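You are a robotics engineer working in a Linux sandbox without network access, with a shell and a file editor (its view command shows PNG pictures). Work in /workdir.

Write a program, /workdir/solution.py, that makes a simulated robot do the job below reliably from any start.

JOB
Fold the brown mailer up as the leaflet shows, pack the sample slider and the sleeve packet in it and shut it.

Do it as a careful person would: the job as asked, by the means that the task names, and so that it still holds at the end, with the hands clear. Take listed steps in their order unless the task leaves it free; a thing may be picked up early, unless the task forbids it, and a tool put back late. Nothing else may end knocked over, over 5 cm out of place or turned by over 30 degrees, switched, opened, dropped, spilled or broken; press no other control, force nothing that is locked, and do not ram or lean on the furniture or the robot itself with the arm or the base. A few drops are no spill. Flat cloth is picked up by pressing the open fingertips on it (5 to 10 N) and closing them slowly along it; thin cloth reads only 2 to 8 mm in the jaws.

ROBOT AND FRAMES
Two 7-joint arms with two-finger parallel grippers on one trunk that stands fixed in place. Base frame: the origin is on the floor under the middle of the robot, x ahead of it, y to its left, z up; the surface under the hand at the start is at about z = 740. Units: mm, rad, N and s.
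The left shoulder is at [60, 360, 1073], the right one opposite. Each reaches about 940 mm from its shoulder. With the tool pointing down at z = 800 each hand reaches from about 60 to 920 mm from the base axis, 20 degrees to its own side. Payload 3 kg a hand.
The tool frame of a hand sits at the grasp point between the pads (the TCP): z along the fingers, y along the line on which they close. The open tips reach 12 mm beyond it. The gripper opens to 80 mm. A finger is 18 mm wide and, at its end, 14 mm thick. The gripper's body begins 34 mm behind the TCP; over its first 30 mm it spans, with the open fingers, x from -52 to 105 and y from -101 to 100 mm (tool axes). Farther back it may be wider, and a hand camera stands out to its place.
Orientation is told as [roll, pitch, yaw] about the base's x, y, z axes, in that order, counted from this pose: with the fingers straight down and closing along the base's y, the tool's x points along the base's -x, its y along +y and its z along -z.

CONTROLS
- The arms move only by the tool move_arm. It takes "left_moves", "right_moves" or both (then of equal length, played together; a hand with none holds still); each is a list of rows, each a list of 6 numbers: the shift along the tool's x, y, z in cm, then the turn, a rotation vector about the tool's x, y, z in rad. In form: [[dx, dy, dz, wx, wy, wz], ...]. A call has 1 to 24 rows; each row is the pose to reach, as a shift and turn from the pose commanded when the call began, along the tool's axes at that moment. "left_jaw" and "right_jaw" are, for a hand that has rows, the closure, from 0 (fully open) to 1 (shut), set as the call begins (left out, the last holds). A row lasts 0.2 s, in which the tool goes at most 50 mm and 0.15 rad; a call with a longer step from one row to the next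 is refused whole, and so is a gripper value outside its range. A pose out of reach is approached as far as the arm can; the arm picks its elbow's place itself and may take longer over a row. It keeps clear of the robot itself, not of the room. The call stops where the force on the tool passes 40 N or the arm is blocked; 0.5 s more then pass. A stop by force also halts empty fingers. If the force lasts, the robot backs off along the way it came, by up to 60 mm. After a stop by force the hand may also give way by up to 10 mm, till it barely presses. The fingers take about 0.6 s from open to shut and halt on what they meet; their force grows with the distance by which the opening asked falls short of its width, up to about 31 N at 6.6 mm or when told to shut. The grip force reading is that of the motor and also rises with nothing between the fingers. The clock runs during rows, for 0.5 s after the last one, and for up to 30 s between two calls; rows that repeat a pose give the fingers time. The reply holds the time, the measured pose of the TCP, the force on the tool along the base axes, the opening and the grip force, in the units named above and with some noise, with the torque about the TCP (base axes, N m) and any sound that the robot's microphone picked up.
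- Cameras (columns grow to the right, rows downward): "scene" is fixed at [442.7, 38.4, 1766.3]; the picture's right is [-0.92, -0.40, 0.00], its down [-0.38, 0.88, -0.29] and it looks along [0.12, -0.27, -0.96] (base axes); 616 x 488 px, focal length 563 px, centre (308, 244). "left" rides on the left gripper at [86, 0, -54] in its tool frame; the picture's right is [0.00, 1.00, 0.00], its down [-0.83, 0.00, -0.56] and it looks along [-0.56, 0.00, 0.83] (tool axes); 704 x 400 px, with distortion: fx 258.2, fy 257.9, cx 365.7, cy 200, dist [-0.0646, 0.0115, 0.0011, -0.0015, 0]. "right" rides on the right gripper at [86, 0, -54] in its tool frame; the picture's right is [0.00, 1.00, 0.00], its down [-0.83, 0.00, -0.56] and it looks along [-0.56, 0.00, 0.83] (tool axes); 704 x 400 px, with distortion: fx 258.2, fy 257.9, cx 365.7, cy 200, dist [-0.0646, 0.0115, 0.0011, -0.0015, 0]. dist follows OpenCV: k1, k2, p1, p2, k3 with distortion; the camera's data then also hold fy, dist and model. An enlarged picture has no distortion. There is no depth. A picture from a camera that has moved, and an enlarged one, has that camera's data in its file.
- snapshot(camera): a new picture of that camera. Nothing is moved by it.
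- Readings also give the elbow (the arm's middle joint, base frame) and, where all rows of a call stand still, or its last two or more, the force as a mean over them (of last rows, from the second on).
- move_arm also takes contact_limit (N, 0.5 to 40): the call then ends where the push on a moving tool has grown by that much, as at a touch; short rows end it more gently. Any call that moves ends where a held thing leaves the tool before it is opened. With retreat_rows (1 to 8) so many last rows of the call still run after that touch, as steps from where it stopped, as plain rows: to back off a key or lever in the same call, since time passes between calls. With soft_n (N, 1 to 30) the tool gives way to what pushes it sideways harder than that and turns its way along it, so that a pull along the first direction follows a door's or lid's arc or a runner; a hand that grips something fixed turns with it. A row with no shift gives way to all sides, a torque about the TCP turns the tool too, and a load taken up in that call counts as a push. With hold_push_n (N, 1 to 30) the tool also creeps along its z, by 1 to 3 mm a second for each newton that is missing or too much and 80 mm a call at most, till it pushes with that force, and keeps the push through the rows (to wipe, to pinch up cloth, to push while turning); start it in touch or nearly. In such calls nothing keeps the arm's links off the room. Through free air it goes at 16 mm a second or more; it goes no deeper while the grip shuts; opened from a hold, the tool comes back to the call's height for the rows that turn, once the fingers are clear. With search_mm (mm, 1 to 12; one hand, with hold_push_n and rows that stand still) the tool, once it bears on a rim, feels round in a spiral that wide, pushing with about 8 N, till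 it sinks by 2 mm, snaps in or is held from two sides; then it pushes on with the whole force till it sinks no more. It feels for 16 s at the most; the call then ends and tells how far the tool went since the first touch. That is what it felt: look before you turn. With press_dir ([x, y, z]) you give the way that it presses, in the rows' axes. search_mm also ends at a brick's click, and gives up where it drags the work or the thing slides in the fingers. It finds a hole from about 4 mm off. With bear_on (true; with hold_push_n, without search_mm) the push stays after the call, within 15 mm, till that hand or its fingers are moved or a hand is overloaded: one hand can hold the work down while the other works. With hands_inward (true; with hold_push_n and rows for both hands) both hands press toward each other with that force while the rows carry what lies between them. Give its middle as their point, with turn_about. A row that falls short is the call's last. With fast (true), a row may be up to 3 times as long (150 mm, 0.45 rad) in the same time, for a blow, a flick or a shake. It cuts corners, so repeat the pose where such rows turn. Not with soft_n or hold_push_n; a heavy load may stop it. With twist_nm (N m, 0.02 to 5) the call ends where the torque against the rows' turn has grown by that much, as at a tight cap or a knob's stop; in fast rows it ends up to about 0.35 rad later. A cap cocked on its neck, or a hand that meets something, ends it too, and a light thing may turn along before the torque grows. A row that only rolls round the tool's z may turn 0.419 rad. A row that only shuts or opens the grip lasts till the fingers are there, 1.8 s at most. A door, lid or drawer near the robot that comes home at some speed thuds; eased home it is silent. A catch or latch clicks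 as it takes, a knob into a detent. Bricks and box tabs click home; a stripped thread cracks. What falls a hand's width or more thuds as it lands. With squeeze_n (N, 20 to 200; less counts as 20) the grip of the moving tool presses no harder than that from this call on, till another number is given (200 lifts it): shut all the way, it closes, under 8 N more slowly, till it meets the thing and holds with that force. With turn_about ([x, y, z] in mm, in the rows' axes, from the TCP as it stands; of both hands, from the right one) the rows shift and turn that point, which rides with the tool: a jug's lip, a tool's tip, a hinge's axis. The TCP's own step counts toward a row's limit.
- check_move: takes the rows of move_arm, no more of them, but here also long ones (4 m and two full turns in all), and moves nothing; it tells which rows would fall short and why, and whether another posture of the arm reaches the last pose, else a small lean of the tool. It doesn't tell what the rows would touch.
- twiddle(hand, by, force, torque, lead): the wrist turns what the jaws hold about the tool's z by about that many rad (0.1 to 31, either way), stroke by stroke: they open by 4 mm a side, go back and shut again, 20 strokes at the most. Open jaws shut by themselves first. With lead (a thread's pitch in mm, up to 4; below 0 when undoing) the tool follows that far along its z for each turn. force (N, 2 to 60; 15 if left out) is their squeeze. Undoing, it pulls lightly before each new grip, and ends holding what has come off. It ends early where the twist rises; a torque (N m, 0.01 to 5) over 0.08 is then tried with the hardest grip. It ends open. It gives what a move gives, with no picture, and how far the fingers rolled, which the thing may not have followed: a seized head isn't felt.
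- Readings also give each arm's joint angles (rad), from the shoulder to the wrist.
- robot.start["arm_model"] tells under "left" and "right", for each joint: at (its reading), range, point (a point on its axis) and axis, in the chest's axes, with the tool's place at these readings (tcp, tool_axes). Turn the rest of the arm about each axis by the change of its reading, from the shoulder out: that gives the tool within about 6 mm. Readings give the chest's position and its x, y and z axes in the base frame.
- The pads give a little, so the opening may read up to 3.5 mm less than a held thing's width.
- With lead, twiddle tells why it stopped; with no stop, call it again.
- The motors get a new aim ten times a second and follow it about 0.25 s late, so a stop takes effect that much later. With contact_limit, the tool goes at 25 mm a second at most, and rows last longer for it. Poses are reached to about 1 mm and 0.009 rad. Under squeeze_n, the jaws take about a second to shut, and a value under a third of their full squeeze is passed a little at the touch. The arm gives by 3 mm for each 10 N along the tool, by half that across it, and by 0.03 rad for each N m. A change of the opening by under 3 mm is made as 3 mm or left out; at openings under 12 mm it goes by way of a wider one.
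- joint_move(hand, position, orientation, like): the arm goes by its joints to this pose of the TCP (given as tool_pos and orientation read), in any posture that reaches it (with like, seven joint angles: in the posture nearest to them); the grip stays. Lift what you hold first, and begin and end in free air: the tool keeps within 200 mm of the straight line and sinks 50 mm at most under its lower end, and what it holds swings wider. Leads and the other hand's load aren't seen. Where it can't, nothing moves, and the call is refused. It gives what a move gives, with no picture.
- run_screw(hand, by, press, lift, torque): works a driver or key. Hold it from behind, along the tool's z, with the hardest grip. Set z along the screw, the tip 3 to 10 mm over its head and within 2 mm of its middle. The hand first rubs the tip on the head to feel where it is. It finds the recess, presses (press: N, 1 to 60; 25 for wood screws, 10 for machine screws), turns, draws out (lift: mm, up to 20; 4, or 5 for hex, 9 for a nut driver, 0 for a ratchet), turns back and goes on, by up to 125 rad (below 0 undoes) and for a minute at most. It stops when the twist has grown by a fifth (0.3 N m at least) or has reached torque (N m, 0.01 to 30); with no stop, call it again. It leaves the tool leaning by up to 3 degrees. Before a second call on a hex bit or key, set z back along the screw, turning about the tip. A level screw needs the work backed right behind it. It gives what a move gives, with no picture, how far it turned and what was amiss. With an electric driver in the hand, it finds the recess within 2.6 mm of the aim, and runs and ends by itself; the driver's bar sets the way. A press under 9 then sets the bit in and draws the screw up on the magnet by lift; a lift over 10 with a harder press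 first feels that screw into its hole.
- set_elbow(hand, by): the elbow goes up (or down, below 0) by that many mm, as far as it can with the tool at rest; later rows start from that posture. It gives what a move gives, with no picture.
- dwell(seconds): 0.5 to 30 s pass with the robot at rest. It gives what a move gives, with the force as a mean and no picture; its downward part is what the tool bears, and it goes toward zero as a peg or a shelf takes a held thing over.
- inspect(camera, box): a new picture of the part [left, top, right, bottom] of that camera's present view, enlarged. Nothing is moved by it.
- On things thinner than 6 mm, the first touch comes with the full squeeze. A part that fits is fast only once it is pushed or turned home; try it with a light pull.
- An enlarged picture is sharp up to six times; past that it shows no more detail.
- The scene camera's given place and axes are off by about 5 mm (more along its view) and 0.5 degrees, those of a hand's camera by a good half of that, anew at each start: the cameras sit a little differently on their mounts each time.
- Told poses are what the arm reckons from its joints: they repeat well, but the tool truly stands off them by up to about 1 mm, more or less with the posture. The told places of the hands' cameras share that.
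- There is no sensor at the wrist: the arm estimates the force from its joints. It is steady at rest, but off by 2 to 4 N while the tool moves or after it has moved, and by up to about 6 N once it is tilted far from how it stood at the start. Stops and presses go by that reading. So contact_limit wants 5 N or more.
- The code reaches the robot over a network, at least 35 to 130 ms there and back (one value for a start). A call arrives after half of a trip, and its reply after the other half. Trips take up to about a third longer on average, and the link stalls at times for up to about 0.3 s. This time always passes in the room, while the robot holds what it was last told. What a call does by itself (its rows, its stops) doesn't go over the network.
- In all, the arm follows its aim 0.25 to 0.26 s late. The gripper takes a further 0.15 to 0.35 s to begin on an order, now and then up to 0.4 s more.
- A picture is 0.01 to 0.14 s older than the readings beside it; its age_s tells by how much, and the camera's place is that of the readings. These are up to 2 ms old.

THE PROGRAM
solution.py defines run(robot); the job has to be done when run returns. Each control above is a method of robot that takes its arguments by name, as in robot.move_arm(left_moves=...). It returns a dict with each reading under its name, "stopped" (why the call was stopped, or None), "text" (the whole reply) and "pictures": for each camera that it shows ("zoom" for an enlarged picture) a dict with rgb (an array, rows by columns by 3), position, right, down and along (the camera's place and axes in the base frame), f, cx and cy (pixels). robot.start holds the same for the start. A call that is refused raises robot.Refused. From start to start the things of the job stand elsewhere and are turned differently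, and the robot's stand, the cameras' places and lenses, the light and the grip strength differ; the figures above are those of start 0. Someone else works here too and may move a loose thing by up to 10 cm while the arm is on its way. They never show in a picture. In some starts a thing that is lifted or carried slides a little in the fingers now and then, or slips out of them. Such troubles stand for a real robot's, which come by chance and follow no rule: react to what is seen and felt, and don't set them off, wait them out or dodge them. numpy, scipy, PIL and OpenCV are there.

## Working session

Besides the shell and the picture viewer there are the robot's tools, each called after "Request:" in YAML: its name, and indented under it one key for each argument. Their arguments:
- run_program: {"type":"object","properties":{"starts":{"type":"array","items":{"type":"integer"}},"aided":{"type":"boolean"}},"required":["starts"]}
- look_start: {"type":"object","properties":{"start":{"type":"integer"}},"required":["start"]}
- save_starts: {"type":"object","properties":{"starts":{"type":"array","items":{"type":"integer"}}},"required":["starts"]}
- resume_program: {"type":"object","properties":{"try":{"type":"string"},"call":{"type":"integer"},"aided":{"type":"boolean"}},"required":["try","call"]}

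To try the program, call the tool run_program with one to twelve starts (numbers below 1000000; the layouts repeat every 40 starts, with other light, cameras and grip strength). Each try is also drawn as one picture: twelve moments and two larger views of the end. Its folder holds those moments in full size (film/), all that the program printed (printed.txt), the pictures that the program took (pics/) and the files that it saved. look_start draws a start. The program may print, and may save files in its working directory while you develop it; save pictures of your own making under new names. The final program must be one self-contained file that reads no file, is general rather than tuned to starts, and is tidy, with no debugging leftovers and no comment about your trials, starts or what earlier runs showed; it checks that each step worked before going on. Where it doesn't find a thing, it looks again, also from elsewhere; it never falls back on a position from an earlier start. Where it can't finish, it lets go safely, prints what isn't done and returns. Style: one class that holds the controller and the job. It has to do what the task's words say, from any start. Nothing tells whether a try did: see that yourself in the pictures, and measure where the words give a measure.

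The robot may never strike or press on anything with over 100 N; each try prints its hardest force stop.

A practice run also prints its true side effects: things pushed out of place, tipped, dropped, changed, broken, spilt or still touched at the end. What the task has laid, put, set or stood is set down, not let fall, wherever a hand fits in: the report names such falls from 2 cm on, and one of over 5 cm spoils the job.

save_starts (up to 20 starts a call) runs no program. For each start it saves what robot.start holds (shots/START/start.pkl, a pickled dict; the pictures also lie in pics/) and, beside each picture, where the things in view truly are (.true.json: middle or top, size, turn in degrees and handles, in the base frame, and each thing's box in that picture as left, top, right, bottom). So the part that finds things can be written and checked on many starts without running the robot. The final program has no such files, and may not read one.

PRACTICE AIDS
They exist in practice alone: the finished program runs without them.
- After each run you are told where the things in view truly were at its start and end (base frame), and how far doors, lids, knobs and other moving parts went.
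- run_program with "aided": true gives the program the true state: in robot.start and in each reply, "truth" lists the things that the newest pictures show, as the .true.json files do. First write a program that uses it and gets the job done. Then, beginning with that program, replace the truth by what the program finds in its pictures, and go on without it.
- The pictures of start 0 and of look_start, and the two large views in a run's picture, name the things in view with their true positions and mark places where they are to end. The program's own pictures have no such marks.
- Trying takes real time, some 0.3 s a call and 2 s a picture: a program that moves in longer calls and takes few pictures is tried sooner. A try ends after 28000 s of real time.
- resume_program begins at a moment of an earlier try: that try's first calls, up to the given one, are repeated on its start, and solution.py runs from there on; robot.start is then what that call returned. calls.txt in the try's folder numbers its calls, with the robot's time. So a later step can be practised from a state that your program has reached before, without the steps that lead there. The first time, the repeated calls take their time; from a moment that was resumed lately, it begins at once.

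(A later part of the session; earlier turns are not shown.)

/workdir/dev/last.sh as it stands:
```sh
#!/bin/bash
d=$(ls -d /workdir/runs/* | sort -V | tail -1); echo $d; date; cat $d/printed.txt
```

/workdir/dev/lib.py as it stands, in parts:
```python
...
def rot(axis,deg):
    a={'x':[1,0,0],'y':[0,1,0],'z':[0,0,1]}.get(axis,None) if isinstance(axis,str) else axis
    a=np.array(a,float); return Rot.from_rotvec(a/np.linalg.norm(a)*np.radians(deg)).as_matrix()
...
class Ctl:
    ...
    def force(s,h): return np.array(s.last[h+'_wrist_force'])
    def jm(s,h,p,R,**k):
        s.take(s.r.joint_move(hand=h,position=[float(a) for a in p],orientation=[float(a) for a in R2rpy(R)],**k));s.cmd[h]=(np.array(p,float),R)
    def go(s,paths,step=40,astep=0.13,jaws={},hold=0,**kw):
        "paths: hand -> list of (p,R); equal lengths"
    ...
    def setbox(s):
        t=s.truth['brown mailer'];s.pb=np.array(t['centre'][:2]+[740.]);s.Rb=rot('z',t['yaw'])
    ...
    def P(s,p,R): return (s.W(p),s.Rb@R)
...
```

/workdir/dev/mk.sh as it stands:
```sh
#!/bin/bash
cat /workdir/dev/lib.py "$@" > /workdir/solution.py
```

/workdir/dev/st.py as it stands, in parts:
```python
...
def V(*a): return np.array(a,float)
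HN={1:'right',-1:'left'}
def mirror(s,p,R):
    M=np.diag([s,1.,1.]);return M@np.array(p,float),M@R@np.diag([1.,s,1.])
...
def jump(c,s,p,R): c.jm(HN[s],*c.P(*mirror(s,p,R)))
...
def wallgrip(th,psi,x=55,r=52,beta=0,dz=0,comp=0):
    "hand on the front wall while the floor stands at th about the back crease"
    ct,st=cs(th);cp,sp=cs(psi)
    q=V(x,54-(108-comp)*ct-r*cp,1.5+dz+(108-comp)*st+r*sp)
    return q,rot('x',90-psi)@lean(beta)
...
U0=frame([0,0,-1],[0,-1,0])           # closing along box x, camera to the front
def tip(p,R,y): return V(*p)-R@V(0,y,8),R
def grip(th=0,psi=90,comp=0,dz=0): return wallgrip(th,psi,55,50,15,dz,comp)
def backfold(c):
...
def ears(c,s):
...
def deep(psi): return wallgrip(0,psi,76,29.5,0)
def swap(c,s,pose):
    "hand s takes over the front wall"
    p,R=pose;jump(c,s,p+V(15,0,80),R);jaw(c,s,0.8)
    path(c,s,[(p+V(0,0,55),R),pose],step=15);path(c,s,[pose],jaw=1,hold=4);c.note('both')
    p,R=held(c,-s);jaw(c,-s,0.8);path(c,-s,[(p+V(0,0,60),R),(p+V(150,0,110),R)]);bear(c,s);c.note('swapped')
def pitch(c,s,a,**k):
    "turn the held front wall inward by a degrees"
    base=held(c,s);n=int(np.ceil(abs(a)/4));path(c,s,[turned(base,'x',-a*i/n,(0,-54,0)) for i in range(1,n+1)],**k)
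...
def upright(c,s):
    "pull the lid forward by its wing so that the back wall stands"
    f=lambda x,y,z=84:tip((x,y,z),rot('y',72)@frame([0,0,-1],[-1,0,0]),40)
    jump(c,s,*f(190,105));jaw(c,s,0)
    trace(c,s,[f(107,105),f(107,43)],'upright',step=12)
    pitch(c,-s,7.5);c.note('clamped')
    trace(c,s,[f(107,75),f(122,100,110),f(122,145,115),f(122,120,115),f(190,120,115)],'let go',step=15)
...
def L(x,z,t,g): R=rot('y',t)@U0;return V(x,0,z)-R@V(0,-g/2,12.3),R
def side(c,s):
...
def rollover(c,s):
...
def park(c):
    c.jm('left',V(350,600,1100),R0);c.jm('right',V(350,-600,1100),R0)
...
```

```bash
cd /workdir; cat dev/rep.py; cat dev/e5.py dev/e6.py dev/e7.py
```

```text
"Rough local replica: card blank + two free hands, same calls as the robot (aided), for designing motions."
import numpy as np, mujoco, pickle, copy
from scipy.spatial.transform import Rotation as Rot
from scipy.spatial import ConvexHull
from PIL import Image, ImageDraw
R0=np.diag([-1.,1.,-1.])
def rect(x0,x1,y0,y1): return [(x0,y0),(x1,y0),(x1,y1),(x0,y1)]
P={} # name: parent, hinge point, axis, length, outline
P['floor']=(None,None,None,0,rect(-93.3,93.3,-54,54))
P['front wall']=('floor',(0,-54),(-1,0,0),180,rect(-90,90,-116.3,-54))
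P['back wall']=('floor',(0,54),(1,0,0),180,rect(-90,90,54,117))
P['lid']=('back wall',(0,117),(1,0,0),164,rect(-82,82,117,221.5))
P['tuck flap']=('lid',(0,221.5),(1,0,0),156,[(-78,221.5),(78,221.5),(78,260),(73,273),(60,278),(-60,278),(-73,273),(-78,260)])
for n,s in (('right',1),('left',-1)):
    m=lambda L,t=1:[(s*x,t*y) for x,y in L]
    ear=[(90,57.2),(139.6,57.2),(139.6,100),(115,113.5),(90,115)]
    P[n+' front ear']=('front wall',(s*90,0),(0,-s,0),58,m(ear,-1))
    P[n+' back ear']=('back wall',(s*90,0),(0,-s,0),58,m(ear))
    P[n+' outer wall']=('floor',(s*93.3,0),(0,-s,0),108,m(rect(93.3,156.3,-55.5,55.5)))
    P[n+' wall top']=(n+' outer wall',(s*156.3,0),(0,-s,0),103,m(rect(156.3,163.1,-51.3,51.3)))
    P[n+' inner wall']=(n+' wall top',(s*163.1,0),(0,-s,0),103,m(rect(163.1,224,-50.5,50.5)))
    P[n+' lid wing']=('lid',(s*82,0),(0,-s,0),96,m([(82,119),(100,124),(115,138),(136.5,163),(136.5,195),(120,208),(82,215)]))
def box(x0,x1,y0,y1,z0,z1): return [(x,y,z) for x in(x0,x1) for y in(y0,y1) for z in(z0,z1)]
def ring(r,z): return [(r*np.cos(a),r*np.sin(a),z) for a in np.linspace(0,6.283,12,endpoint=False)]
HAND={'palm':box(-20,20,-98,98,-34,-35)+box(-27,27,-101,101,-55,-56)+box(-31,31,-101,101,-92,-100),
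 'block':box(-52,-25,-15,15,-80,-43),'cam':box(79,105,-16,16,-80,-52),'mount':box(25,80,-12,12,-95,-75),
 'wrist':ring(45,-100)+ring(50,-150)+ring(50,-290)}
def finger(s): return {'tip':box(-8.5,8.5,0,s*12,-5.5,12),'shank':box(-9,9,s*1.5,s*13,-5.6,-5.5)+box(-10.5,10.5,s*1.5,s*24,-34,-24)}
K=0.15/61*57.3/180  # N m / rad / mm
class Refused(Exception): pass
class Rep:
    Refused=Refused
    def __init__(s,pos=(520,0),yaw=-90,mu=0.6,pad=1.0,card=0.5,k=K,items=(),edge=444):
        s.V={};A=[]
        def mesh(n,v):
            v=np.array(v,float)/1000;s.V[n]=v;A.append(f'<mesh name="{n}" vertex="{" ".join("%.5f"%x for x in v.ravel())}"/>')
        def shape(n):
            v=s.V[n];lo,hi=v.min(0),v.max(0)
            if len(v)==8 and np.all(np.isclose(v,lo)|np.isclose(v,hi)): return 'type="box" pos="%f %f %f" size="%f %f %f"'%(*(lo+hi)/2,*(hi-lo)/2)
            return f'type="mesh" mesh="{n}"'
        def body(n):
            par,h,ax,L,o=P[n];mesh(n,[(x,y,z) for x,y in o for z in(-1.5,1.5)])
            j='<freejoint name="floor"/>' if par is None else f'<joint name="{n}" pos="{h[0]/1e3} {h[1]/1e3} 0" axis="{ax[0]} {ax[1]} {ax[2]}" range="-12 178" stiffness="{k*L}" frictionloss="{k*L*0.138}" damping="{k*L*0.03}" armature="2e-5" solreffriction="0.004 1" solimpfriction="0.999 0.9999 0.001" solreflimit="0.004 1"/>'
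            at=f'pos="{pos[0]/1e3} {pos[1]/1e3} 0.7415" euler="0 0 {yaw}"' if par is None else ''
            return f'<body name="{n}" {at}>{j}<geom name="{n}" {shape(n)} density="150" friction="{card} 0 0"/>'+''.join(body(c) for c in P if P[c][0]==n)+'</body>'
        W=body('floor');E=AC=''
        for h in('left','right'):
            g=''
            for n,v in HAND.items(): mesh(h+' '+n,v);g+=f'<geom name="{h} {n}" type="mesh" mesh="{h} {n}" friction="0.5 0 0" mass="0"/>'
            for f,sg in(('a',1),('b',-1)):
                g+=f'<body gravcomp="1"><joint name="{h}{f}" type="slide" axis="0 {sg} 0" range="0 0.04" damping="60" armature="0.5"/>'
                for n,v in finger(sg).items(): mesh(f'{h} {n}{f}',v);g+=f'<geom name="{h} {n}{f}" {shape(f"{h} {n}{f}")} friction="{pad if n=="tip" else 0.6} 0 0" mass="0.02"/>'
                g+='</body>'
            W+=f'<body name="{h}" gravcomp="1"><inertial pos="0 0 0" mass="2" diaginertia="0.02 0.02 0.02"/>'+''.join(f'<joint name="{h}{i}" type="slide" axis="{a}" stiffness="2800" damping="200"/>' for i,a in enumerate(('1 0 0','0 1 0','0 0 1')))+f'<joint name="{h}r" type="ball" stiffness="33" damping="2"/>{g}</body>'
            E+=f'<joint joint1="{h}a" joint2="{h}b" solref="0.004 1"/>';AC+=f'<position name="{h}" joint="{h}a" kp="18800" forcerange="-62 62"/>'
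        for n,size,p,yw in items:
            mesh(n,box(*[v for a in size for v in(-a/2,a/2)]));W+=f'<body name="{n}" pos="{p[0]/1e3} {p[1]/1e3} {.74+size[2]/2e3}" euler="0 0 {yw}"><freejoint/><geom name="{n}" type="mesh" mesh="{n}" mass="0.04" friction="0.5 0 0"/></body>'
        s.items=[i[0] for i in items]
        s.xml=f'<mujoco><option timestep="0.002" integrator="implicitfast" cone="elliptic" impratio="10" noslip_iterations="3"><flag multiccd="enable"/></option><default><geom solref="0.006 1" solimp="0.995 0.9995 0.001"/></default><asset>{"".join(A)}</asset><worldbody><geom name="table" type="box" size=".5 .7 .02" pos="{edge/1e3+.5} 0 0.72" friction="{mu} 0 0"/>{W}</worldbody><equality>{E}</equality><actuator>{AC}</actuator></mujoco>'
        s.m=mujoco.MjModel.from_xml_string(s.xml);s.d=mujoco.MjData(s.m)
        s.names=[n for n in P if n!='floor'];s.qa=np.array([s.m.joint(n).qposadr[0] for n in s.names])
        s.cmd={};s.jaw={};s.log={};s.film=[];s.verbose=True;s.latched={}
        for h,y in(('left',500),('right',-500)):
            s.aim(h,np.array([400,y,1100.]),R0);a=s.m.joint(h+'0').qposadr[0];s.d.qpos[a:a+7]=s.m.qpos_spring[a:a+7]
            s.d.qpos[a+7:a+9]=0.04;s.jaw[h]=0.04;s.d.actuator(h).ctrl=0.04
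        s.run(0.1);s.start=s.reply()
    def aim(s,h,p,R):
        a=s.m.joint(h+'0').qposadr[0];s.m.qpos_spring[a:a+3]=p/1e3;q=Rot.from_matrix(R).as_quat();s.m.qpos_spring[a+3:a+7]=[q[3],*q[:3]];s.cmd[h]=(p,R)
    def run(s,T):
        m,d=s.m,s.d;f=np.zeros(6)
        for i in range(int(round(T/0.02))):
            for h in s.jaw: c=d.actuator(h).ctrl;c[0]+=np.clip(s.jaw[h]-c[0],-.0014,.0014)
            mujoco.mj_step(m,d,10)
            q=np.degrees(d.qpos[s.qa]);q0=np.degrees(m.qpos_spring[s.qa])
            for lo,hi,r in((np.minimum(0.555*(q-23.4),q-23.4),q+31,1),(np.minimum(0.63*(q-20.5),q-20.5),q+27,0.02/3)):
                q0=q0+r*(np.clip(q0,lo,hi)-q0)
            m.qpos_spring[s.qa]=np.radians(q0)
            if i%3==0:
                F={}
                for k in range(d.ncon):
                    a,b=m.geom(d.contact.geom1[k]).name,m.geom(d.contact.geom2[k]).name
                    if 'table' in(a,b) and (a in P or b in P) or a[:-1]==b[:-1]: continue
                    mujoco.mj_contactForce(m,d,k,f);key=(a,b) if b in P or b=='table' else (b,a);F[key]=F.get(key,0)+f[0]
                for key,v in F.items():
                    if v>0.15: s.log[key]=max(s.log.get(key,0),v)
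    def pose(s,h): b=s.d.body(h);return b.xpos*1e3,b.xmat.reshape(3,3).copy()
    def reply(s):
        r={'time':s.d.time,'stopped':None,'text':'','pictures':{}}
        for h in s.jaw:
            p,R=s.pose(h);r[h+'_tool_pos']=p.tolist();r[h+'_orientation']=Rot.from_matrix(R@R0).as_euler('xyz').tolist()
            r[h+'_wrist_force']=(2.8*(p-s.cmd[h][0])).tolist();r[h+'_finger_gap']=s.d.joint(h+'a').qpos[0]*2e3
        def th(n,b):
            M=s.d.body(b).xmat.reshape(3,3);return dict(name=n,centre=(s.d.body(b).xpos*1e3).tolist(),yaw=np.degrees(np.arctan2(M[1,0],M[0,0])))
        r['truth']=[th('brown mailer','floor')]+[th(n,n) for n in s.items]+[dict(name='brown mailer '+n,now=round(float(a),1)) for n,a in zip(s.names,np.degrees(s.d.qpos[s.qa]))]
        return r
    def slide(s,goal,T):
        a={h:s.cmd[h] for h in goal};n=max(1,int(round(T/0.04)))
        w={h:Rot.from_matrix(a[h][1].T@goal[h][1]).as_rotvec() for h in goal}
        for i in range(1,n+1):
            for h in goal: s.aim(h,a[h][0]+(goal[h][0]-a[h][0])*i/n,a[h][1]@Rot.from_rotvec(w[h]*i/n).as_matrix())
            s.run(0.04)
    def move_arm(s,**k):
        hs=[h for h in s.jaw if h+'_moves' in k];b=dict(s.cmd)
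        for h in hs:
            if h+'_jaw' in k: s.jaw[h]=0.04*(1-k[h+'_jaw'])-(0.004 if k[h+'_jaw']>=1 else 0)
        for i in range(len(k[hs[0]+'_moves'])):
            s.slide({h:(b[h][0]+b[h][1]@np.array(k[h+'_moves'][i][:3])*10,b[h][1]@Rot.from_rotvec(k[h+'_moves'][i][3:]).as_matrix()) for h in hs},0.2)
        s.run(0.5);return s.reply()
    def joint_move(s,hand,position,orientation,**k):
        s.slide({hand:(np.array(position),Rot.from_euler('xyz',orientation).as_matrix()@R0)},1.);s.run(.3);return s.reply()
    def dwell(s,seconds): s.run(seconds);return s.reply()
    def snapshot(s,camera): return s.reply()
    def contacts(s):
        t=', '.join(f'{a}|{b} {v:.1f}' for (a,b),v in s.log.items() if not(v>22 and 'tip' in a)).replace('right ','R.').replace('left ','L.').replace(' wall','');s.log={};return t
    def save(s,f,extra=None): pickle.dump((s.d.qpos.copy(),s.m.qpos_spring.copy(),s.d.ctrl.copy(),s.cmd,s.jaw,s.d.time,extra),open(f,'wb'))
    def load(s,f):
        q,qs,c,s.cmd,s.jaw,s.d.time,extra=pickle.load(open(f,'rb'));s.d.qpos[:]=q;s.m.qpos_spring[:]=qs;s.d.ctrl[:]=c;mujoco.mj_forward(s.m,s.d);s.start=s.reply();return extra
    def view(s,az,el,span=520,size=400,tag='',c=None):
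        az,el=np.radians(az),np.radians(el);f=-np.array([-np.cos(el)*np.cos(az),np.cos(el)*np.sin(az),np.sin(el)])
        r=np.cross(f,[0,0,1.]);r/=np.linalg.norm(r);u=np.cross(r,f)
        c=np.r_[s.d.body('floor').xpos[:2],.83] if c is None else np.array(c)/1e3
        img=np.full((size,size,3),235,np.uint8);zb=np.full((size,size),1e9);Y,X=np.mgrid[:size,:size]
        for n,v in s.V.items():
            b=s.d.body(s.m.geom(n).bodyid[0]);w=v@b.xmat.reshape(3,3).T+b.xpos-c
            q=np.stack([size/2+w@r*1e3*size/span,size/2-w@u*1e3*size/span,w@f],1);H=ConvexHull(w)
            col=np.array((200,150,90) if n in P else (60,200,60) if n in s.items else (90,120,220) if n[0]=='l' else (220,100,100),float)
            if 'ear' in n or 'wing' in n or 'tuck' in n: col=np.array([225,200,90.])
            if 'tip' in n: col*=.5
            for t,e in zip(H.simplices,H.equations):
                if e[:3]@f>-1e-4: continue
                a,b_,c_=q[t];lo=np.maximum(np.floor(q[t].min(0)[:2]).astype(int),0);hi=np.minimum(np.ceil(q[t].max(0)[:2]).astype(int)+1,size)
                if (hi<=lo).any(): continue
                sl=(slice(lo[1],hi[1]),slice(lo[0],hi[0]));x,y=X[sl]-a[0],Y[sl]-a[1];e1,e2=b_-a,c_-a;D=e1[0]*e2[1]-e1[1]*e2[0]
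                if abs(D)<1e-6: continue
                l1=(x*e2[1]-y*e2[0])/D;l2=(y*e1[0]-x*e1[1])/D;z=a[2]+l1*e1[2]+l2*e2[2]
                k=(l1>=0)&(l2>=0)&(l1+l2<=1)&(z<zb[sl]);zb[sl][k]=z[k];img[sl][k]=col*(.62+.38*(e[:3]@(-.55*f+.7*u+.45*r)))
        ed=(np.abs(np.diff(zb,axis=0,append=zb[-1:]))>.006)|(np.abs(np.diff(zb,axis=1,append=zb[:,-1:]))>.006);img[ed]//=2
        im=Image.fromarray(img);ImageDraw.Draw(im).text((3,3),tag,fill=(0,0,0));s.film.append(im)
    def sheet(s,f='/tmp/rep.png',cols=4):
        n=len(s.film);z=s.film[0].size[0];o=Image.new('RGB',(z*min(cols,n),z*((n+cols-1)//cols)),'white')
        for i,im in enumerate(s.film): o.paste(im,(i%cols*z,i//cols*z))
        o.save(f);s.film=[]
def run(robot):
    c=Ctl(robot);c.setbox();backfold(c)
    if type(robot).__name__=='Rep': robot.save('/tmp/s1.pkl')
def run(robot):
    if type(robot).__name__=='Rep': robot.load('/tmp/s1.pkl')
    c=Ctl(robot);c.cmd=dict(robot.cmd);c.setbox();ears(c,-1);pitch(c,1,-5);swap(c,-1,deep(85));ears(c,1)
    if type(robot).__name__=='Rep': robot.save('/tmp/s2.pkl')
def run(robot):
    if type(robot).__name__=='Rep': robot.load('/tmp/s2.pkl')
    c=Ctl(robot);c.cmd=dict(robot.cmd);c.setbox();upright(c,1);side(c,1);rollover(c,1)
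```

```bash
cd /workdir; ls runs; ls runs/031_start6 runs/031_start6/film; cat runs/031_start6/printed.txt | tail -40; cat runs/032_start6/printed.txt | tail -30
```

```text
003_start2
004_start2
005_start3
006_start3
007_start3
008_start3
009_start3
010_start3
011_start3
012_start3
013_start3
014_start3
015_start3
016_start3
017_start3
018_start3
019_start3
020_start3
021_start3
022_start6
023_start6
024_start6
025_start6
026_start6
027_start6
028_start6
029_start6
030_start6
031_start6
032_start6
runs/031_start6:
calls.txt
film
film.png
pics
printed.txt
solution.py

runs/031_start6/film:
00_62s.png
01_73s.png
02_85s.png
03_97s.png
04_117s.png
05_133s.png
06_162s.png
07_182s.png
08_204s.png
09_229s.png
10_256s.png
11_281s.png
[both] t=177 box=[0.0, 0.0, 1.0],-90.0 L F[2, 1, 2] g3 R F[1, 0, 4] g3 front=85 back=68 L.front ear=91 L.back ear=90
  NOTE ['right hand out of reach, approached as far as the arm can: row 2 (row 2: the arm would meet the other arm; short by 14.0 mm and 0.0 rad)']
bear left 30.9 [-1.8  0.1 11. ]
[swapped] t=182 box=[0.0, 0.0, 2.0],-90.0 L F[0, -2, 11] g3 R F[0, 2, -2] g16 
[f] t=193 box=[-1.0, 2.0, 1.0],-89.0 L F[0, 0, 8] g3 R F[0, 1, -1] g80 R.front ear=158
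[f-off] t=200 box=[0.0, 1.0, 2.0],-90.0 L F[1, 0, 8] g3 R F[0, 1, -1] g80 R.front ear=91
[b1] t=210 box=[0.0, 1.0, 2.0],-90.0 L F[2, 0, 8] g3 R F[0, 3, -1] g30 R.back ear=33
  NOTE ['right hand out of reach, approached as far as the arm can: row 17 (row 17: the arm would meet the other arm; short by 5.0 mm and 0.0 rad)']
[b2] t=221 box=[0.0, 1.0, 1.0],-90.0 L F[3, 0, 8] g3 R F[1, 0, -1] g80 back=91 R.back ear=92
[b2-off] t=229 box=[0.0, 1.0, 2.0],-90.0 L F[2, -1, 9] g3 R F[0, 1, -2] g80 back=74 R.back ear=73
[upright] t=237 box=[1.0, -1.0, 3.0],-91.0 L F[3, 0, 8] g3 R F[-1, 8, -2] g80 R.wing=9
[clamped] t=238 box=[2.0, -2.0, 2.0],-92.0 L F[0, -3, 11] g3 R F[-1, 8, -2] g80 front=92
[let go] t=242 box=[0.0, 1.0, 1.0],-90.0 L F[-1, -1, 12] g3 R F[0, 7, 0] g80 back=86 R.wing=-1
[rolled] t=247 box=[0.0, 1.0, 15.0],-90.0 L F[2, -1, 5] g3 R F[0, 4, -2] g80 L.outer=8
[under] t=249 box=[0.0, 1.0, 15.0],-90.0 L F[3, 0, 5] g3 R F[1, 3, -2] g80 back=84
bear left 30.6 [-3.7  0.1 12.8]
[down] t=253 box=[1.0, 1.0, 1.0],-90.0 L F[0, -4, 13] g3 R F[0, 4, -3] g80 R.outer=10 R.wall top=4 L.outer=1 R.inner=4
[lift] t=256 box=[1.0, 2.0, 1.0],-90.0 L F[1, 0, 13] g3 R F[0, 3, 0] g80 R.outer=90 R.wall top=7 R.back ear=90 R.inner=6
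[loose] t=261 box=[1.0, 2.0, 1.0],-90.0 L F[1, -1, 12] g3 R F[0, 4, -1] g80 R.wall top=1 R.inner=1
  NOTE ['right hand out of reach, approached as far as the arm can: row 1 (row 1: the arm would meet the other arm; short by 1.0 mm and 0.052 rad)']
[roll] t=270 box=[-3.0, 3.0, 1.0],-89.0 L F[-3, 0, 13] g3 R F[1, 2, 1] g42 R.wall top=92 R.inner=12
  NOTE ['right hand out of reach, approached as far as the arm can: row 1 (row 1: the arm would meet the other arm; short by 7.0 mm and 0.105 rad)']
[g32] t=271 box=[-2.0, 3.0, 1.0],-89.0 L F[-3, 0, 12] g3 R F[4, 1, 1] g33 R.inner=19
  NOTE ['right hand out of reach, approached as far as the arm can: row 1 (row 1: the arm would meet the other arm; short by 6.0 mm and 0.105 rad)']
[g22] t=272 box=[-3.0, 3.0, 2.0],-89.0 L F[-6, 0, 12] g3 R F[9, 3, -2] g24 R.wall top=93 R.inner=41
  NOTE ['right hand out of reach, approached as far as the arm can: row 1 (row 1: the arm would meet the other arm; short by 6.0 mm and 0.105 rad)']
[g12] t=274 box=[-4.0, 4.0, 2.0],-89.0 L F[-8, 0, 13] g3 R F[13, 3, -1] g17 R.inner=63
  NOTE ['right hand out of reach, approached as far as the arm can: row 1 (row 1: the arm would meet the other arm; short by 6.0 mm and 0.105 rad)']
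[shut] t=275 box=[-5.0, 4.0, 2.0],-89.0 L F[-8, 0, 13] g3 R F[13, 4, -1] g16 R.wall top=96
[eased] t=276 box=[-5.0, 3.0, 2.0],-89.0 L F[-11, 3, 12] g3 R F[13, 4, -1] g16 front=89
  NOTE ['right hand out of reach, approached as far as the arm can: row 5 (row 5: the arm would meet the other arm; short by 3.0 mm and 0.035 rad)']
[pressed] t=277 box=[-5.0, 3.0, 1.0],-89.0 L F[-9, 2, 12] g3 R F[14, 1, 2] g15 R.wall top=98 back=86
  NOTE ['right hand out of reach, approached as far as the arm can: row 1 (row 1: the arm would meet the other arm; short by 4.0 mm and 0.052 rad)']
[opened] t=280 box=[-4.0, 3.0, 1.0],-89.0 L F[-8, 2, 12] g3 R F[7, 4, 2] g25 R.wall top=88 R.inner=47
  NOTE ['right hand out of reach, approached as far as the arm can: row 1 (row 1: the arm would meet the other arm; short by 18.0 mm and 0.122 rad)']
[left it] t=280 box=[-4.0, 3.0, 1.0],-89.0 L F[-8, 1, 12] g3 R F[7, 4, 2] g25 
left [-54.9, 68.9, 1167.8] [-0.942, -1.182, 1.909, 2.468, 1.56, 1.087, -1.765]
right [223.8, -361.2, 1355.0] [-0.007, 0.271, 0.009, 2.63, 1.407, 0.974, -1.279]
right hand would fall short: row 3, 4, 5, 6, 7, 8, 9 (row 3: the arm would meet the other arm; short by 13.0 mm and 0.419 rad; no clear posture reaches the last pose from here; it does with the tool turned by [0.262, 0.0, 0.0] rad about the base axes)
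left [-54.9, 68.9, 1167.8] [-0.942, -1.182, 1.909, 2.466, 1.56, 1.087, -1.763]
right [210.9, -176.1, 1296.1] [1.206, 0.688, -1.157, 2.627, 1.695, 1.545, -1.29]
right hand would fall short: row 3, 4, 5, 6, 7, 8, 9 (row 3: the arm would meet the other arm; short by 13.0 mm and 0.401 rad; no clear posture reaches the last pose from here; it does with the tool turned by [0.262, 0.0, 0.0] rad about the base axes)
left [-54.9, 68.9, 1167.8] [-0.942, -1.182, 1.909, 2.466, 1.56, 1.089, -1.765]
right [210.9, -175.1, 1294.9] [1.208, 0.691, -1.159, 2.628, 1.696, 1.55, -1.288]
right hand would fall short: row 3, 4, 5, 6, 7, 8, 9 (row 3: the arm would meet the other arm; short by 13.0 mm and 0.401 rad; no clear posture reaches the last pose from here; it does with the tool turned by [0.262, 0.0, 0.0] rad about the base axes)
left [-84.0, 68.0, 1101.0] [-0.866, -1.412, 1.847, 2.47, 1.676, 1.304, -1.754]
right [211.0, -174.9, 1295.9] [1.21, 0.691, -1.161, 2.628, 1.696, 1.55, -1.288]
right hand would fall short: row 3, 4, 5, 6, 7, 8, 9 (row 3: the arm would meet the other arm; short by 13.0 mm and 0.401 rad; no clear posture reaches the last pose from here; it does with the tool turned by [0.262, 0.0, 0.0] rad about the base axes)
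```

View /workdir/runs/031_start6/film.png

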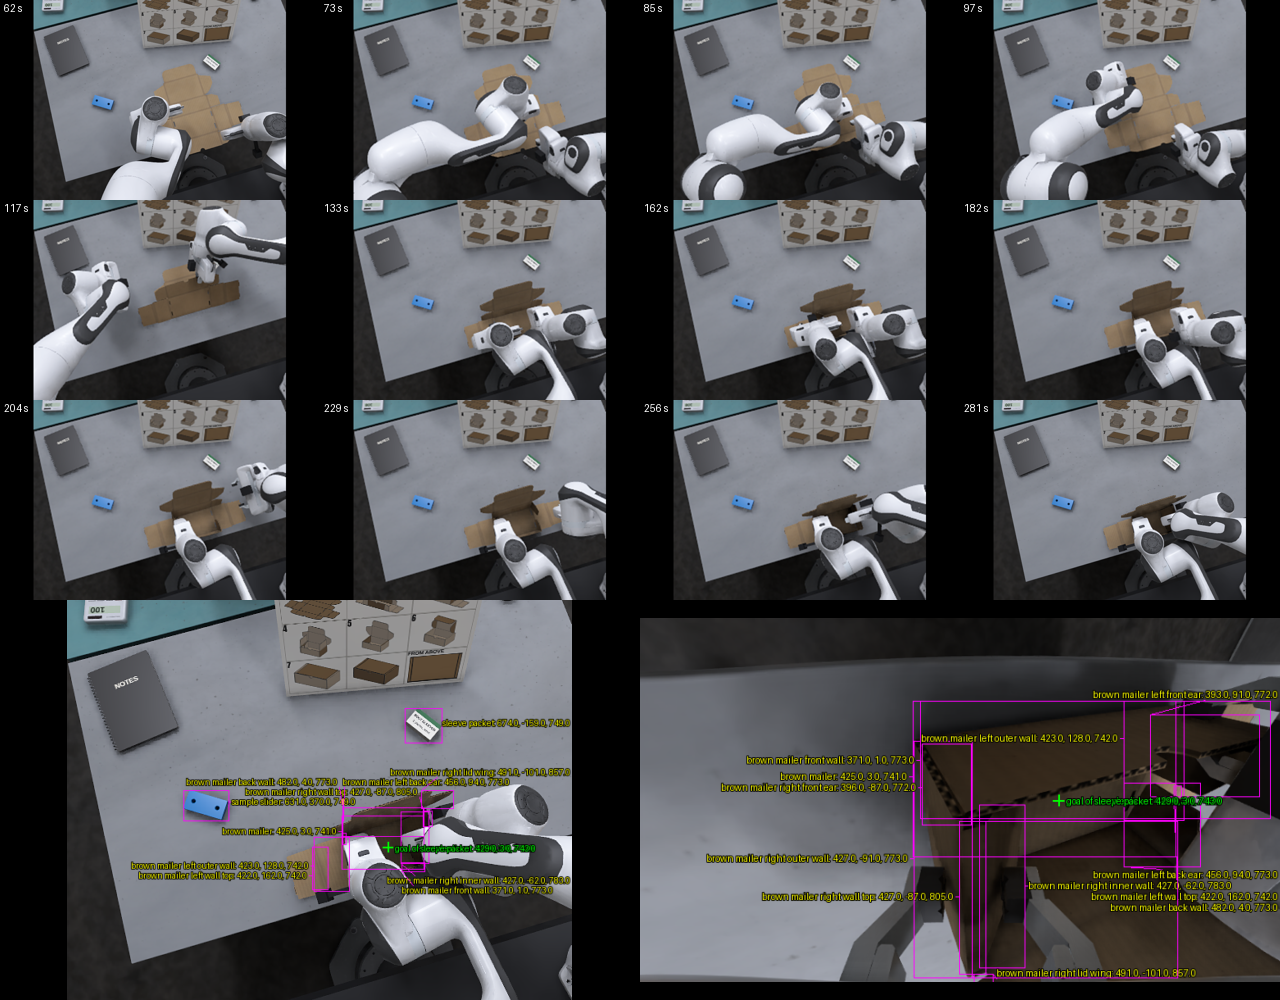

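View /workdir/start0/pics/000_scene.png

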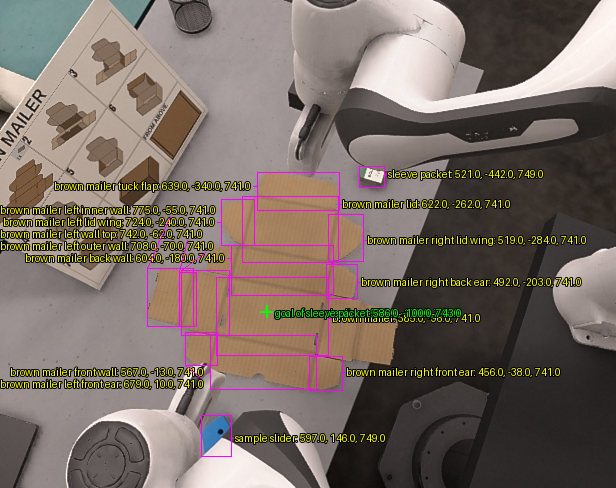

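```bash
cd /workdir; cat > dev/e8.py <<'E'
import re
def probe(c,s,poses):
    h=HN[s];p0,Ra=c.cmd[h];rows=[]
    for p,R in poses:
        p,R=c.P(*mirror(s,p,R));rows.append([float(v) for v in np.r_[Ra.T@(p-p0)/10,Rot.from_matrix(Ra.T@R).as_rotvec()]])
    t=c.r.check_move(**{h+'_moves':rows})['text'];m=re.search(r'row (\d+): ([^;]*); short by ([\d.]+) mm and ([\d.]+)',t)
    return (int(m[1])-1,m[2][-14:],float(m[3]),float(m[4])) if m else None
def run(robot):
    c=Ctl(robot);c.pb=V(420,0,900);c.Rb=rot('z',-90);park(c)
    for s in (1,-1):
        park(c)
        for x,r,b in ((76,29.5,0),(70,31,10),(66,32,15),(55,50,15)):
            jump(c,s,*L(260,60,40,42));jump(c,-s,*wallgrip(0,92,x,r,b))
            print(s,(x,r,b),np.round(c.last[HN[-s]+'_joint angles'],2),np.round(c.last[HN[s]+'_joint angles'],2))
            xs=list(range(180,20,-10))
            q=probe(c,s,[L(a,23,0,42) for a in xs]);print('  roll limit x',q and (xs[q[0]]+q[2],q))
            F=rot('x',22)@U0;xs=list(range(150,0,-10))
            q=probe(c,s,[tip((a,30,33),F,46.5) for a in xs]);print('  b2 limit x',q and (xs[q[0]]+q[2],q))
            q=probe(c,s,[tip((a,-24,32),U0,46.5) for a in xs]);print('  f limit x',q and (xs[q[0]]+q[2],q))
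            xs=list(range(150,0,-10))
            for dz in (0,60):
                q=probe(c,s,[(grip()[0]+V(a-55,0,dz),grip()[1]) for a in xs]);print('  grip limit x',dz,q and (xs[q[0]]+q[2],q))
E
dev/mk.sh dev/st.py dev/e8.py
```

```text
(no output)
```

Request:
run_program:
  starts: [6]
  aided: true

```text
start 6: the program ran to its end; ended at 34 s after 62 calls; force stops 0; side effects: none; picture: runs/033_start6/film.png
truly, at the start (base frame, mm): brown mailer middle [496.0, 14.0, 741.0], turned 90.0 degrees; sample slider middle [631.0, 370.0, 749.0], turned -123.0 degrees; brown mailer inside top [492.0, 14.0, 743.0], turned 90.0 degrees; sleeve packet middle [674.0, -159.0, 749.0], turned -146.0 degrees; brown mailer left front ear middle [580.0, -100.0, 741.0], turned to -0.0 degrees (shut 90.0, open 0.0); brown mailer left wall top middle [496.0, -146.0, 741.0], turned to 0.0 degrees (shut 90.0, open 0.0); brown mailer left inner wall middle [496.0, -180.0, 741.0], turned to 0.0 degrees (shut 90.0, open 0.0); brown mailer left outer wall middle [496.0, -111.0, 741.0], turned to -0.0 degrees (shut 90.0, open 0.0); brown mailer front wall middle [581.0, 14.0, 741.0], turned to 0.0 degrees (shut 90.0, open 0.0); brown mailer left back ear middle [412.0, -100.0, 741.0], turned to 0.0 degrees (shut 90.0, open 0.0); brown mailer right inner wall middle [496.0, 208.0, 741.0], turned to 0.0 degrees (shut 90.0, open 0.0); brown mailer right wall top middle [496.0, 174.0, 741.0], turned to 0.0 degrees (shut 90.0, open 0.0); brown mailer right front ear middle [580.0, 128.0, 741.0], turned to -0.0 degrees (shut 90.0, open 0.0); brown mailer right outer wall middle [496.0, 139.0, 741.0], turned to -0.0 degrees (shut 90.0, open 0.0); brown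 mailer back wall middle [410.0, 14.0, 741.0], turned to -0.0 degrees (shut 90.0, open 0.0); brown mailer right back ear middle [412.0, 128.0, 741.0], turned to -0.0 degrees (shut 90.0, open 0.0)
truly, at the end (base frame, mm): brown mailer middle [496.0, 14.0, 741.0], turned 90.0 degrees; sample slider middle [631.0, 370.0, 749.0], turned -123.0 degrees; brown mailer inside top [492.0, 14.0, 743.0], turned 90.0 degrees; sleeve packet middle [674.0, -159.0, 749.0], turned -146.0 degrees; brown mailer left lid wing middle [326.0, -91.0, 741.0], turned to 0.0 degrees (shut 90.0, open 0.0); brown mailer left back ear middle [412.0, -100.0, 741.0], turned to 0.0 degrees (shut 90.0, open 0.0); brown mailer lid middle [327.0, 14.0, 741.0], turned to -0.0 degrees (shut 90.0, open 0.0); brown mailer back wall middle [410.0, 14.0, 741.0], turned to -0.0 degrees (shut 90.0, open 0.0); brown mailer left outer wall middle [496.0, -111.0, 741.0], turned to -0.0 degrees (shut 90.0, open 0.0); brown mailer tuck flap middle [246.0, 14.0, 741.0], turned to -0.0 degrees (shut 90.0, open 0.0); brown mailer right inner wall middle [496.0, 208.0, 741.0], turned to 0.0 degrees (shut 90.0, open 0.0); brown mailer left wall top middle [496.0, -146.0, 741.0], turned to 0.0 degrees (shut 90.0, open 0.0); brown mailer right wall top middle [496.0, 174.0, 741.0], turned to 0.0 degrees (shut 90.0, open 0.0); brown mailer right back ear middle [412.0, 128.0, 741.0], turned to -0.0 degrees (shut 90.0, open 0.0); brown mailer left inner wall middle [496.0, -180.0, 741.0], turned to 0.0 degrees (shut 90.0, open 0.0); brown mailer right lid wing middle [326.0, 119.0, 741.0], turned to 0.0 degrees (shut 90.0, open 0.0)
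truly, parts that move: brown mailer left front ear turns from 90 (shut) to 0 (open) degrees: -0 at the start, -0 to -0 on the way, -0 at the end; brown mailer left wall top turns from 90 (shut) to 0 (open) degrees: 0 at the start, 0 to 0 on the way, 0 at the end; brown mailer left inner wall turns from 90 (shut) to 0 (open) degrees: 0 at the start, 0 to 0 on the way, 0 at the end; brown mailer left outer wall turns from 90 (shut) to 0 (open) degrees: -0 at the start, -0 to -0 on the way, -0 at the end; brown mailer front wall turns from 90 (shut) to 0 (open) degrees: 0 at the start, 0 to 0 on the way, 0 at the end; brown mailer left back ear turns from 90 (shut) to 0 (open) degrees: 0 at the start, 0 to 0 on the way, 0 at the end; brown mailer right inner wall turns from 90 (shut) to 0 (open) degrees: 0 at the start, 0 to 0 on the way, 0 at the end; brown mailer right wall top turns from 90 (shut) to 0 (open) degrees: 0 at the start, 0 to 0 on the way, 0 at the end
1 (76, 29.5, 0) [ 0.45 -0.14  0.3   2.63  0.1   0.67 -0.91] [ 0.38 -0.39 -0.33  2.77  0.79  0.86 -0.51]
  roll limit x None
  b2 limit x None
  f limit x None
  grip limit x 0 None
  grip limit x 60 None
1 (70, 31, 10) [ 0.64 -0.17  0.1   2.69  0.33  0.54 -1.1 ] [ 0.38 -0.39 -0.33  2.77  0.79  0.86 -0.51]
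  roll limit x None
  b2 limit x None
  f limit x None
  grip limit x 0 None
  grip limit x 60 None
1 (66, 32, 15) [ 0.77 -0.17 -0.03  2.71  0.46  0.49 -1.22] [ 0.38 -0.39 -0.33  2.77  0.79  0.86 -0.51]
  roll limit x None
  b2 limit x None
  f limit x None
  grip limit x 0 None
  grip limit x 60 None
1 (55, 50, 15) [ 0.76 -0.2  -0.01  2.68  0.42  0.54 -1.16] [ 0.38 -0.39 -0.33  2.77  0.79  0.86 -0.51]
  roll limit x None
  b2 limit x None
  f limit x None
  grip limit x 0 None
  grip limit x 60 None
-1 (76, 29.5, 0) [ 0.24 -0.16  0.52  2.63  0.16  0.69 -0.95] [ 0.38 -0.39 -0.34  2.77  0.79  0.86 -0.5 ]
  roll limit x None
  b2 limit x None
  f limit x None
  grip limit x 0 None
  grip limit x 60 None
-1 (70, 31, 10) [ 0.39 -0.18  0.36  2.68  0.39  0.56 -1.15] [ 0.38 -0.39 -0.34  2.77  0.79  0.86 -0.5 ]
  roll limit x None
  b2 limit x None
  f limit x None
  grip limit x 0 None
  grip limit x 60 None
-1 (66, 32, 15) [ 0.55 -0.17  0.2   2.7   0.53  0.51 -1.28] [ 0.38 -0.39 -0.33  2.77  0.79  0.86 -0.5 ]
  roll limit x None
  b2 limit x None
  f limit x None
  grip limit x 0 None
  grip limit x 60 None
-1 (55, 50, 15) [ 0.54 -0.2   0.22  2.67  0.5   0.56 -1.22] [ 0.38 -0.39 -0.33  2.77  0.79  0.86 -0.49]
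  roll limit x None
  b2 limit x None
  f limit x None
  grip limit x 0 None
  grip limit x 60 None
```

```bash
cd /workdir; dev/last.sh
```

```text
/workdir/runs/033_start6
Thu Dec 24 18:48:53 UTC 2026
1 (76, 29.5, 0) [ 0.45 -0.14  0.3   2.63  0.1   0.67 -0.91] [ 0.38 -0.39 -0.33  2.77  0.79  0.86 -0.51]
  roll limit x None
  b2 limit x None
  f limit x None
  grip limit x 0 None
  grip limit x 60 None
1 (70, 31, 10) [ 0.64 -0.17  0.1   2.69  0.33  0.54 -1.1 ] [ 0.38 -0.39 -0.33  2.77  0.79  0.86 -0.51]
  roll limit x None
  b2 limit x None
  f limit x None
  grip limit x 0 None
  grip limit x 60 None
1 (66, 32, 15) [ 0.77 -0.17 -0.03  2.71  0.46  0.49 -1.22] [ 0.38 -0.39 -0.33  2.77  0.79  0.86 -0.51]
  roll limit x None
  b2 limit x None
  f limit x None
  grip limit x 0 None
  grip limit x 60 None
1 (55, 50, 15) [ 0.76 -0.2  -0.01  2.68  0.42  0.54 -1.16] [ 0.38 -0.39 -0.33  2.77  0.79  0.86 -0.51]
  roll limit x None
  b2 limit x None
  f limit x None
  grip limit x 0 None
  grip limit x 60 None
-1 (76, 29.5, 0) [ 0.24 -0.16  0.52  2.63  0.16  0.69 -0.95] [ 0.38 -0.39 -0.34  2.77  0.79  0.86 -0.5 ]
  roll limit x None
  b2 limit x None
  f limit x None
  grip limit x 0 None
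  grip limit x 60 None
-1 (70, 31, 10) [ 0.39 -0.18  0.36  2.68  0.39  0.56 -1.15] [ 0.38 -0.39 -0.34  2.77  0.79  0.86 -0.5 ]
  roll limit x None
  b2 limit x None
  f limit x None
  grip limit x 0 None
  grip limit x 60 None
-1 (66, 32, 15) [ 0.55 -0.17  0.2   2.7   0.53  0.51 -1.28] [ 0.38 -0.39 -0.33  2.77  0.79  0.86 -0.5 ]
  roll limit x None
  b2 limit x None
  f limit x None
  grip limit x 0 None
  grip limit x 60 None
-1 (55, 50, 15) [ 0.54 -0.2   0.22  2.67  0.5   0.56 -1.22] [ 0.38 -0.39 -0.33  2.77  0.79  0.86 -0.49]
  roll limit x None
  b2 limit x None
  f limit x None
  grip limit x 0 None
  grip limit x 60 None
```

```bash
cd /workdir; head -12 runs/033_start6/calls.txt | cut -c1-400; sed -i "s/    return (int(m\[1\])-1/    if not m: print(t[:300])\n    return (int(m[1])-1/; s/for s in (1,-1):/for s in (1,):/" dev/e8.py; dev/mk.sh dev/st.py dev/e8.py
```

```text
1 1.9 s joint_move
2 4.1 s joint_move
3 4.9 s joint_move
4 5.7 s joint_move
5 8.0 s joint_move
6 10.1 s joint_move
7 10.2 s check_move
8 10.3 s check_move
9 10.4 s check_move
10 10.6 s check_move
11 10.7 s check_move
12 11.5 s joint_move
```

Request:
resume_program:
  try: "runs/033_start6"
  call: 2

```text
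start 6: the program ran to its end; ended at 19 s after 32 calls; force stops 0; side effects: none; picture: runs/034_start6/film.png
truly, at the start (base frame, mm): brown mailer middle [496.0, 14.0, 741.0], turned 90.0 degrees; sample slider middle [631.0, 370.0, 749.0], turned -123.0 degrees; brown mailer inside top [492.0, 14.0, 743.0], turned 90.0 degrees; sleeve packet middle [674.0, -159.0, 749.0], turned -146.0 degrees; brown mailer left front ear middle [580.0, -100.0, 741.0], turned to -0.0 degrees (shut 90.0, open 0.0); brown mailer left wall top middle [496.0, -146.0, 741.0], turned to 0.0 degrees (shut 90.0, open 0.0); brown mailer left inner wall middle [496.0, -180.0, 741.0], turned to 0.0 degrees (shut 90.0, open 0.0); brown mailer left outer wall middle [496.0, -111.0, 741.0], turned to -0.0 degrees (shut 90.0, open 0.0); brown mailer front wall middle [581.0, 14.0, 741.0], turned to 0.0 degrees (shut 90.0, open 0.0); brown mailer left back ear middle [412.0, -100.0, 741.0], turned to 0.0 degrees (shut 90.0, open 0.0); brown mailer right inner wall middle [496.0, 208.0, 741.0], turned to 0.0 degrees (shut 90.0, open 0.0); brown mailer right wall top middle [496.0, 174.0, 741.0], turned to 0.0 degrees (shut 90.0, open 0.0); brown mailer right front ear middle [580.0, 128.0, 741.0], turned to -0.0 degrees (shut 90.0, open 0.0); brown mailer right outer wall middle [496.0, 139.0, 741.0], turned to -0.0 degrees (shut 90.0, open 0.0); brown mailer back wall middle [410.0, 14.0, 741.0], turned to -0.0 degrees (shut 90.0, open 0.0); brown mailer right back ear middle [412.0, 128.0, 741.0], turned to -0.0 degrees (shut 90.0, open 0.0)
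truly, at the end (base frame, mm): brown mailer middle [496.0, 14.0, 741.0], turned 90.0 degrees; sample slider middle [631.0, 370.0, 749.0], turned -123.0 degrees; brown mailer inside top [492.0, 14.0, 743.0], turned 90.0 degrees; sleeve packet middle [674.0, -159.0, 749.0], turned -146.0 degrees; brown mailer lid middle [327.0, 14.0, 741.0], turned to -0.0 degrees (shut 90.0, open 0.0); brown mailer back wall middle [410.0, 14.0, 741.0], turned to -0.0 degrees (shut 90.0, open 0.0); brown mailer right lid wing middle [326.0, 119.0, 741.0], turned to 0.0 degrees (shut 90.0, open 0.0); brown mailer right back ear middle [412.0, 128.0, 741.0], turned to -0.0 degrees (shut 90.0, open 0.0); brown mailer tuck flap middle [246.0, 14.0, 741.0], turned to -0.0 degrees (shut 90.0, open 0.0); brown mailer left lid wing middle [326.0, -91.0, 741.0], turned to 0.0 degrees (shut 90.0, open 0.0); brown mailer right outer wall middle [496.0, 139.0, 741.0], turned to -0.0 degrees (shut 90.0, open 0.0); brown mailer left inner wall middle [496.0, -180.0, 741.0], turned to 0.0 degrees (shut 90.0, open 0.0); brown mailer left back ear middle [412.0, -100.0, 741.0], turned to 0.0 degrees (shut 90.0, open 0.0); brown mailer right wall top middle [496.0, 174.0, 741.0], turned to 0.0 degrees (shut 90.0, open 0.0); brown mailer left wall top middle [496.0, -146.0, 741.0], turned to 0.0 degrees (shut 90.0, open 0.0); brown mailer left outer wall middle [496.0, -111.0, 741.0], turned to -0.0 degrees (shut 90.0, open 0.0)
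truly, parts that move: brown mailer left front ear turns from 90 (shut) to 0 (open) degrees: -0 at the start, -0 to -0 on the way, -0 at the end; brown mailer left wall top turns from 90 (shut) to 0 (open) degrees: 0 at the start, 0 to 0 on the way, 0 at the end; brown mailer left inner wall turns from 90 (shut) to 0 (open) degrees: 0 at the start, 0 to 0 on the way, 0 at the end; brown mailer left outer wall turns from 90 (shut) to 0 (open) degrees: -0 at the start, -0 to -0 on the way, -0 at the end; brown mailer front wall turns from 90 (shut) to 0 (open) degrees: 0 at the start, 0 to 0 on the way, 0 at the end; brown mailer left back ear turns from 90 (shut) to 0 (open) degrees: 0 at the start, 0 to 0 on the way, 0 at the end; brown mailer right inner wall turns from 90 (shut) to 0 (open) degrees: 0 at the start, 0 to 0 on the way, 0 at the end; brown mailer right wall top turns from 90 (shut) to 0 (open) degrees: 0 at the start, 0 to 0 on the way, 0 at the end
1 (76, 29.5, 0) [ 0.45 -0.14  0.3   2.63  0.11  0.67 -0.91] [ 0.39 -0.39 -0.34  2.77  0.79  0.86 -0.5 ]
every row is in reach
  roll limit x None
every row is in reach
  b2 limit x None
every row is in reach
  f limit x None
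every row is in reach
  grip limit x 0 None
every row is in reach
  grip limit x 60 None
1 (70, 31, 10) [ 0.64 -0.17  0.1   2.69  0.34  0.54 -1.11] [ 0.39 -0.39 -0.34  2.77  0.79  0.86 -0.5 ]
every row is in reach
  roll limit x None
every row is in reach
  b2 limit x None
every row is in reach
  f limit x None
every row is in reach
  grip limit x 0 None
every row is in reach
  grip limit x 60 None
1 (66, 32, 15) [ 0.77 -0.17 -0.03  2.71  0.46  0.49 -1.22] [ 0.39 -0.39 -0.34  2.77  0.79  0.85 -0.5 ]
every row is in reach
  roll limit x None
every row is in reach
  b2 limit x None
every row is in reach
  f limit x None
every row is in reach
  grip limit x 0 None
every row is in reach
  grip limit x 60 None
1 (55, 50, 15) [ 0.76 -0.2  -0.01  2.68  0.42  0.54 -1.17] [ 0.39 -0.39 -0.34  2.77  0.79  0.86 -0.5 ]
every row is in reach
  roll limit x None
every row is in reach
  b2 limit x None
every row is in reach
  f limit x None
every row is in reach
  grip limit x 0 None
every row is in reach
  grip limit x 60 None
```

```bash
cd /workdir; python - <<'E'
import re
s=open('dev/lib.py').read()
s=s.replace("    def jm(s,h,p,R,**k):\n","    def jm(s,h,p,R,**k):\n        k.setdefault('like',[0.35,-0.1,0.1,2.5,0.2,0.8,-0.7])\n")
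open('dev/lib.py','w').write(s)
E
cat > dev/e8.py <<'E'
def run(robot):
    c=Ctl(robot);c.setbox();backfold(c);ears(c,-1);pitch(c,1,-5);swap(c,-1,deep(85));ears(c,1);upright(c,1);side(c,1);rollover(c,1)
    for k in('left','right'): print(k,c.last[k+'_elbow'],c.last[k+'_joint angles'])
E
dev/mk.sh dev/st.py dev/e8.py
```

```text
(no output)
```

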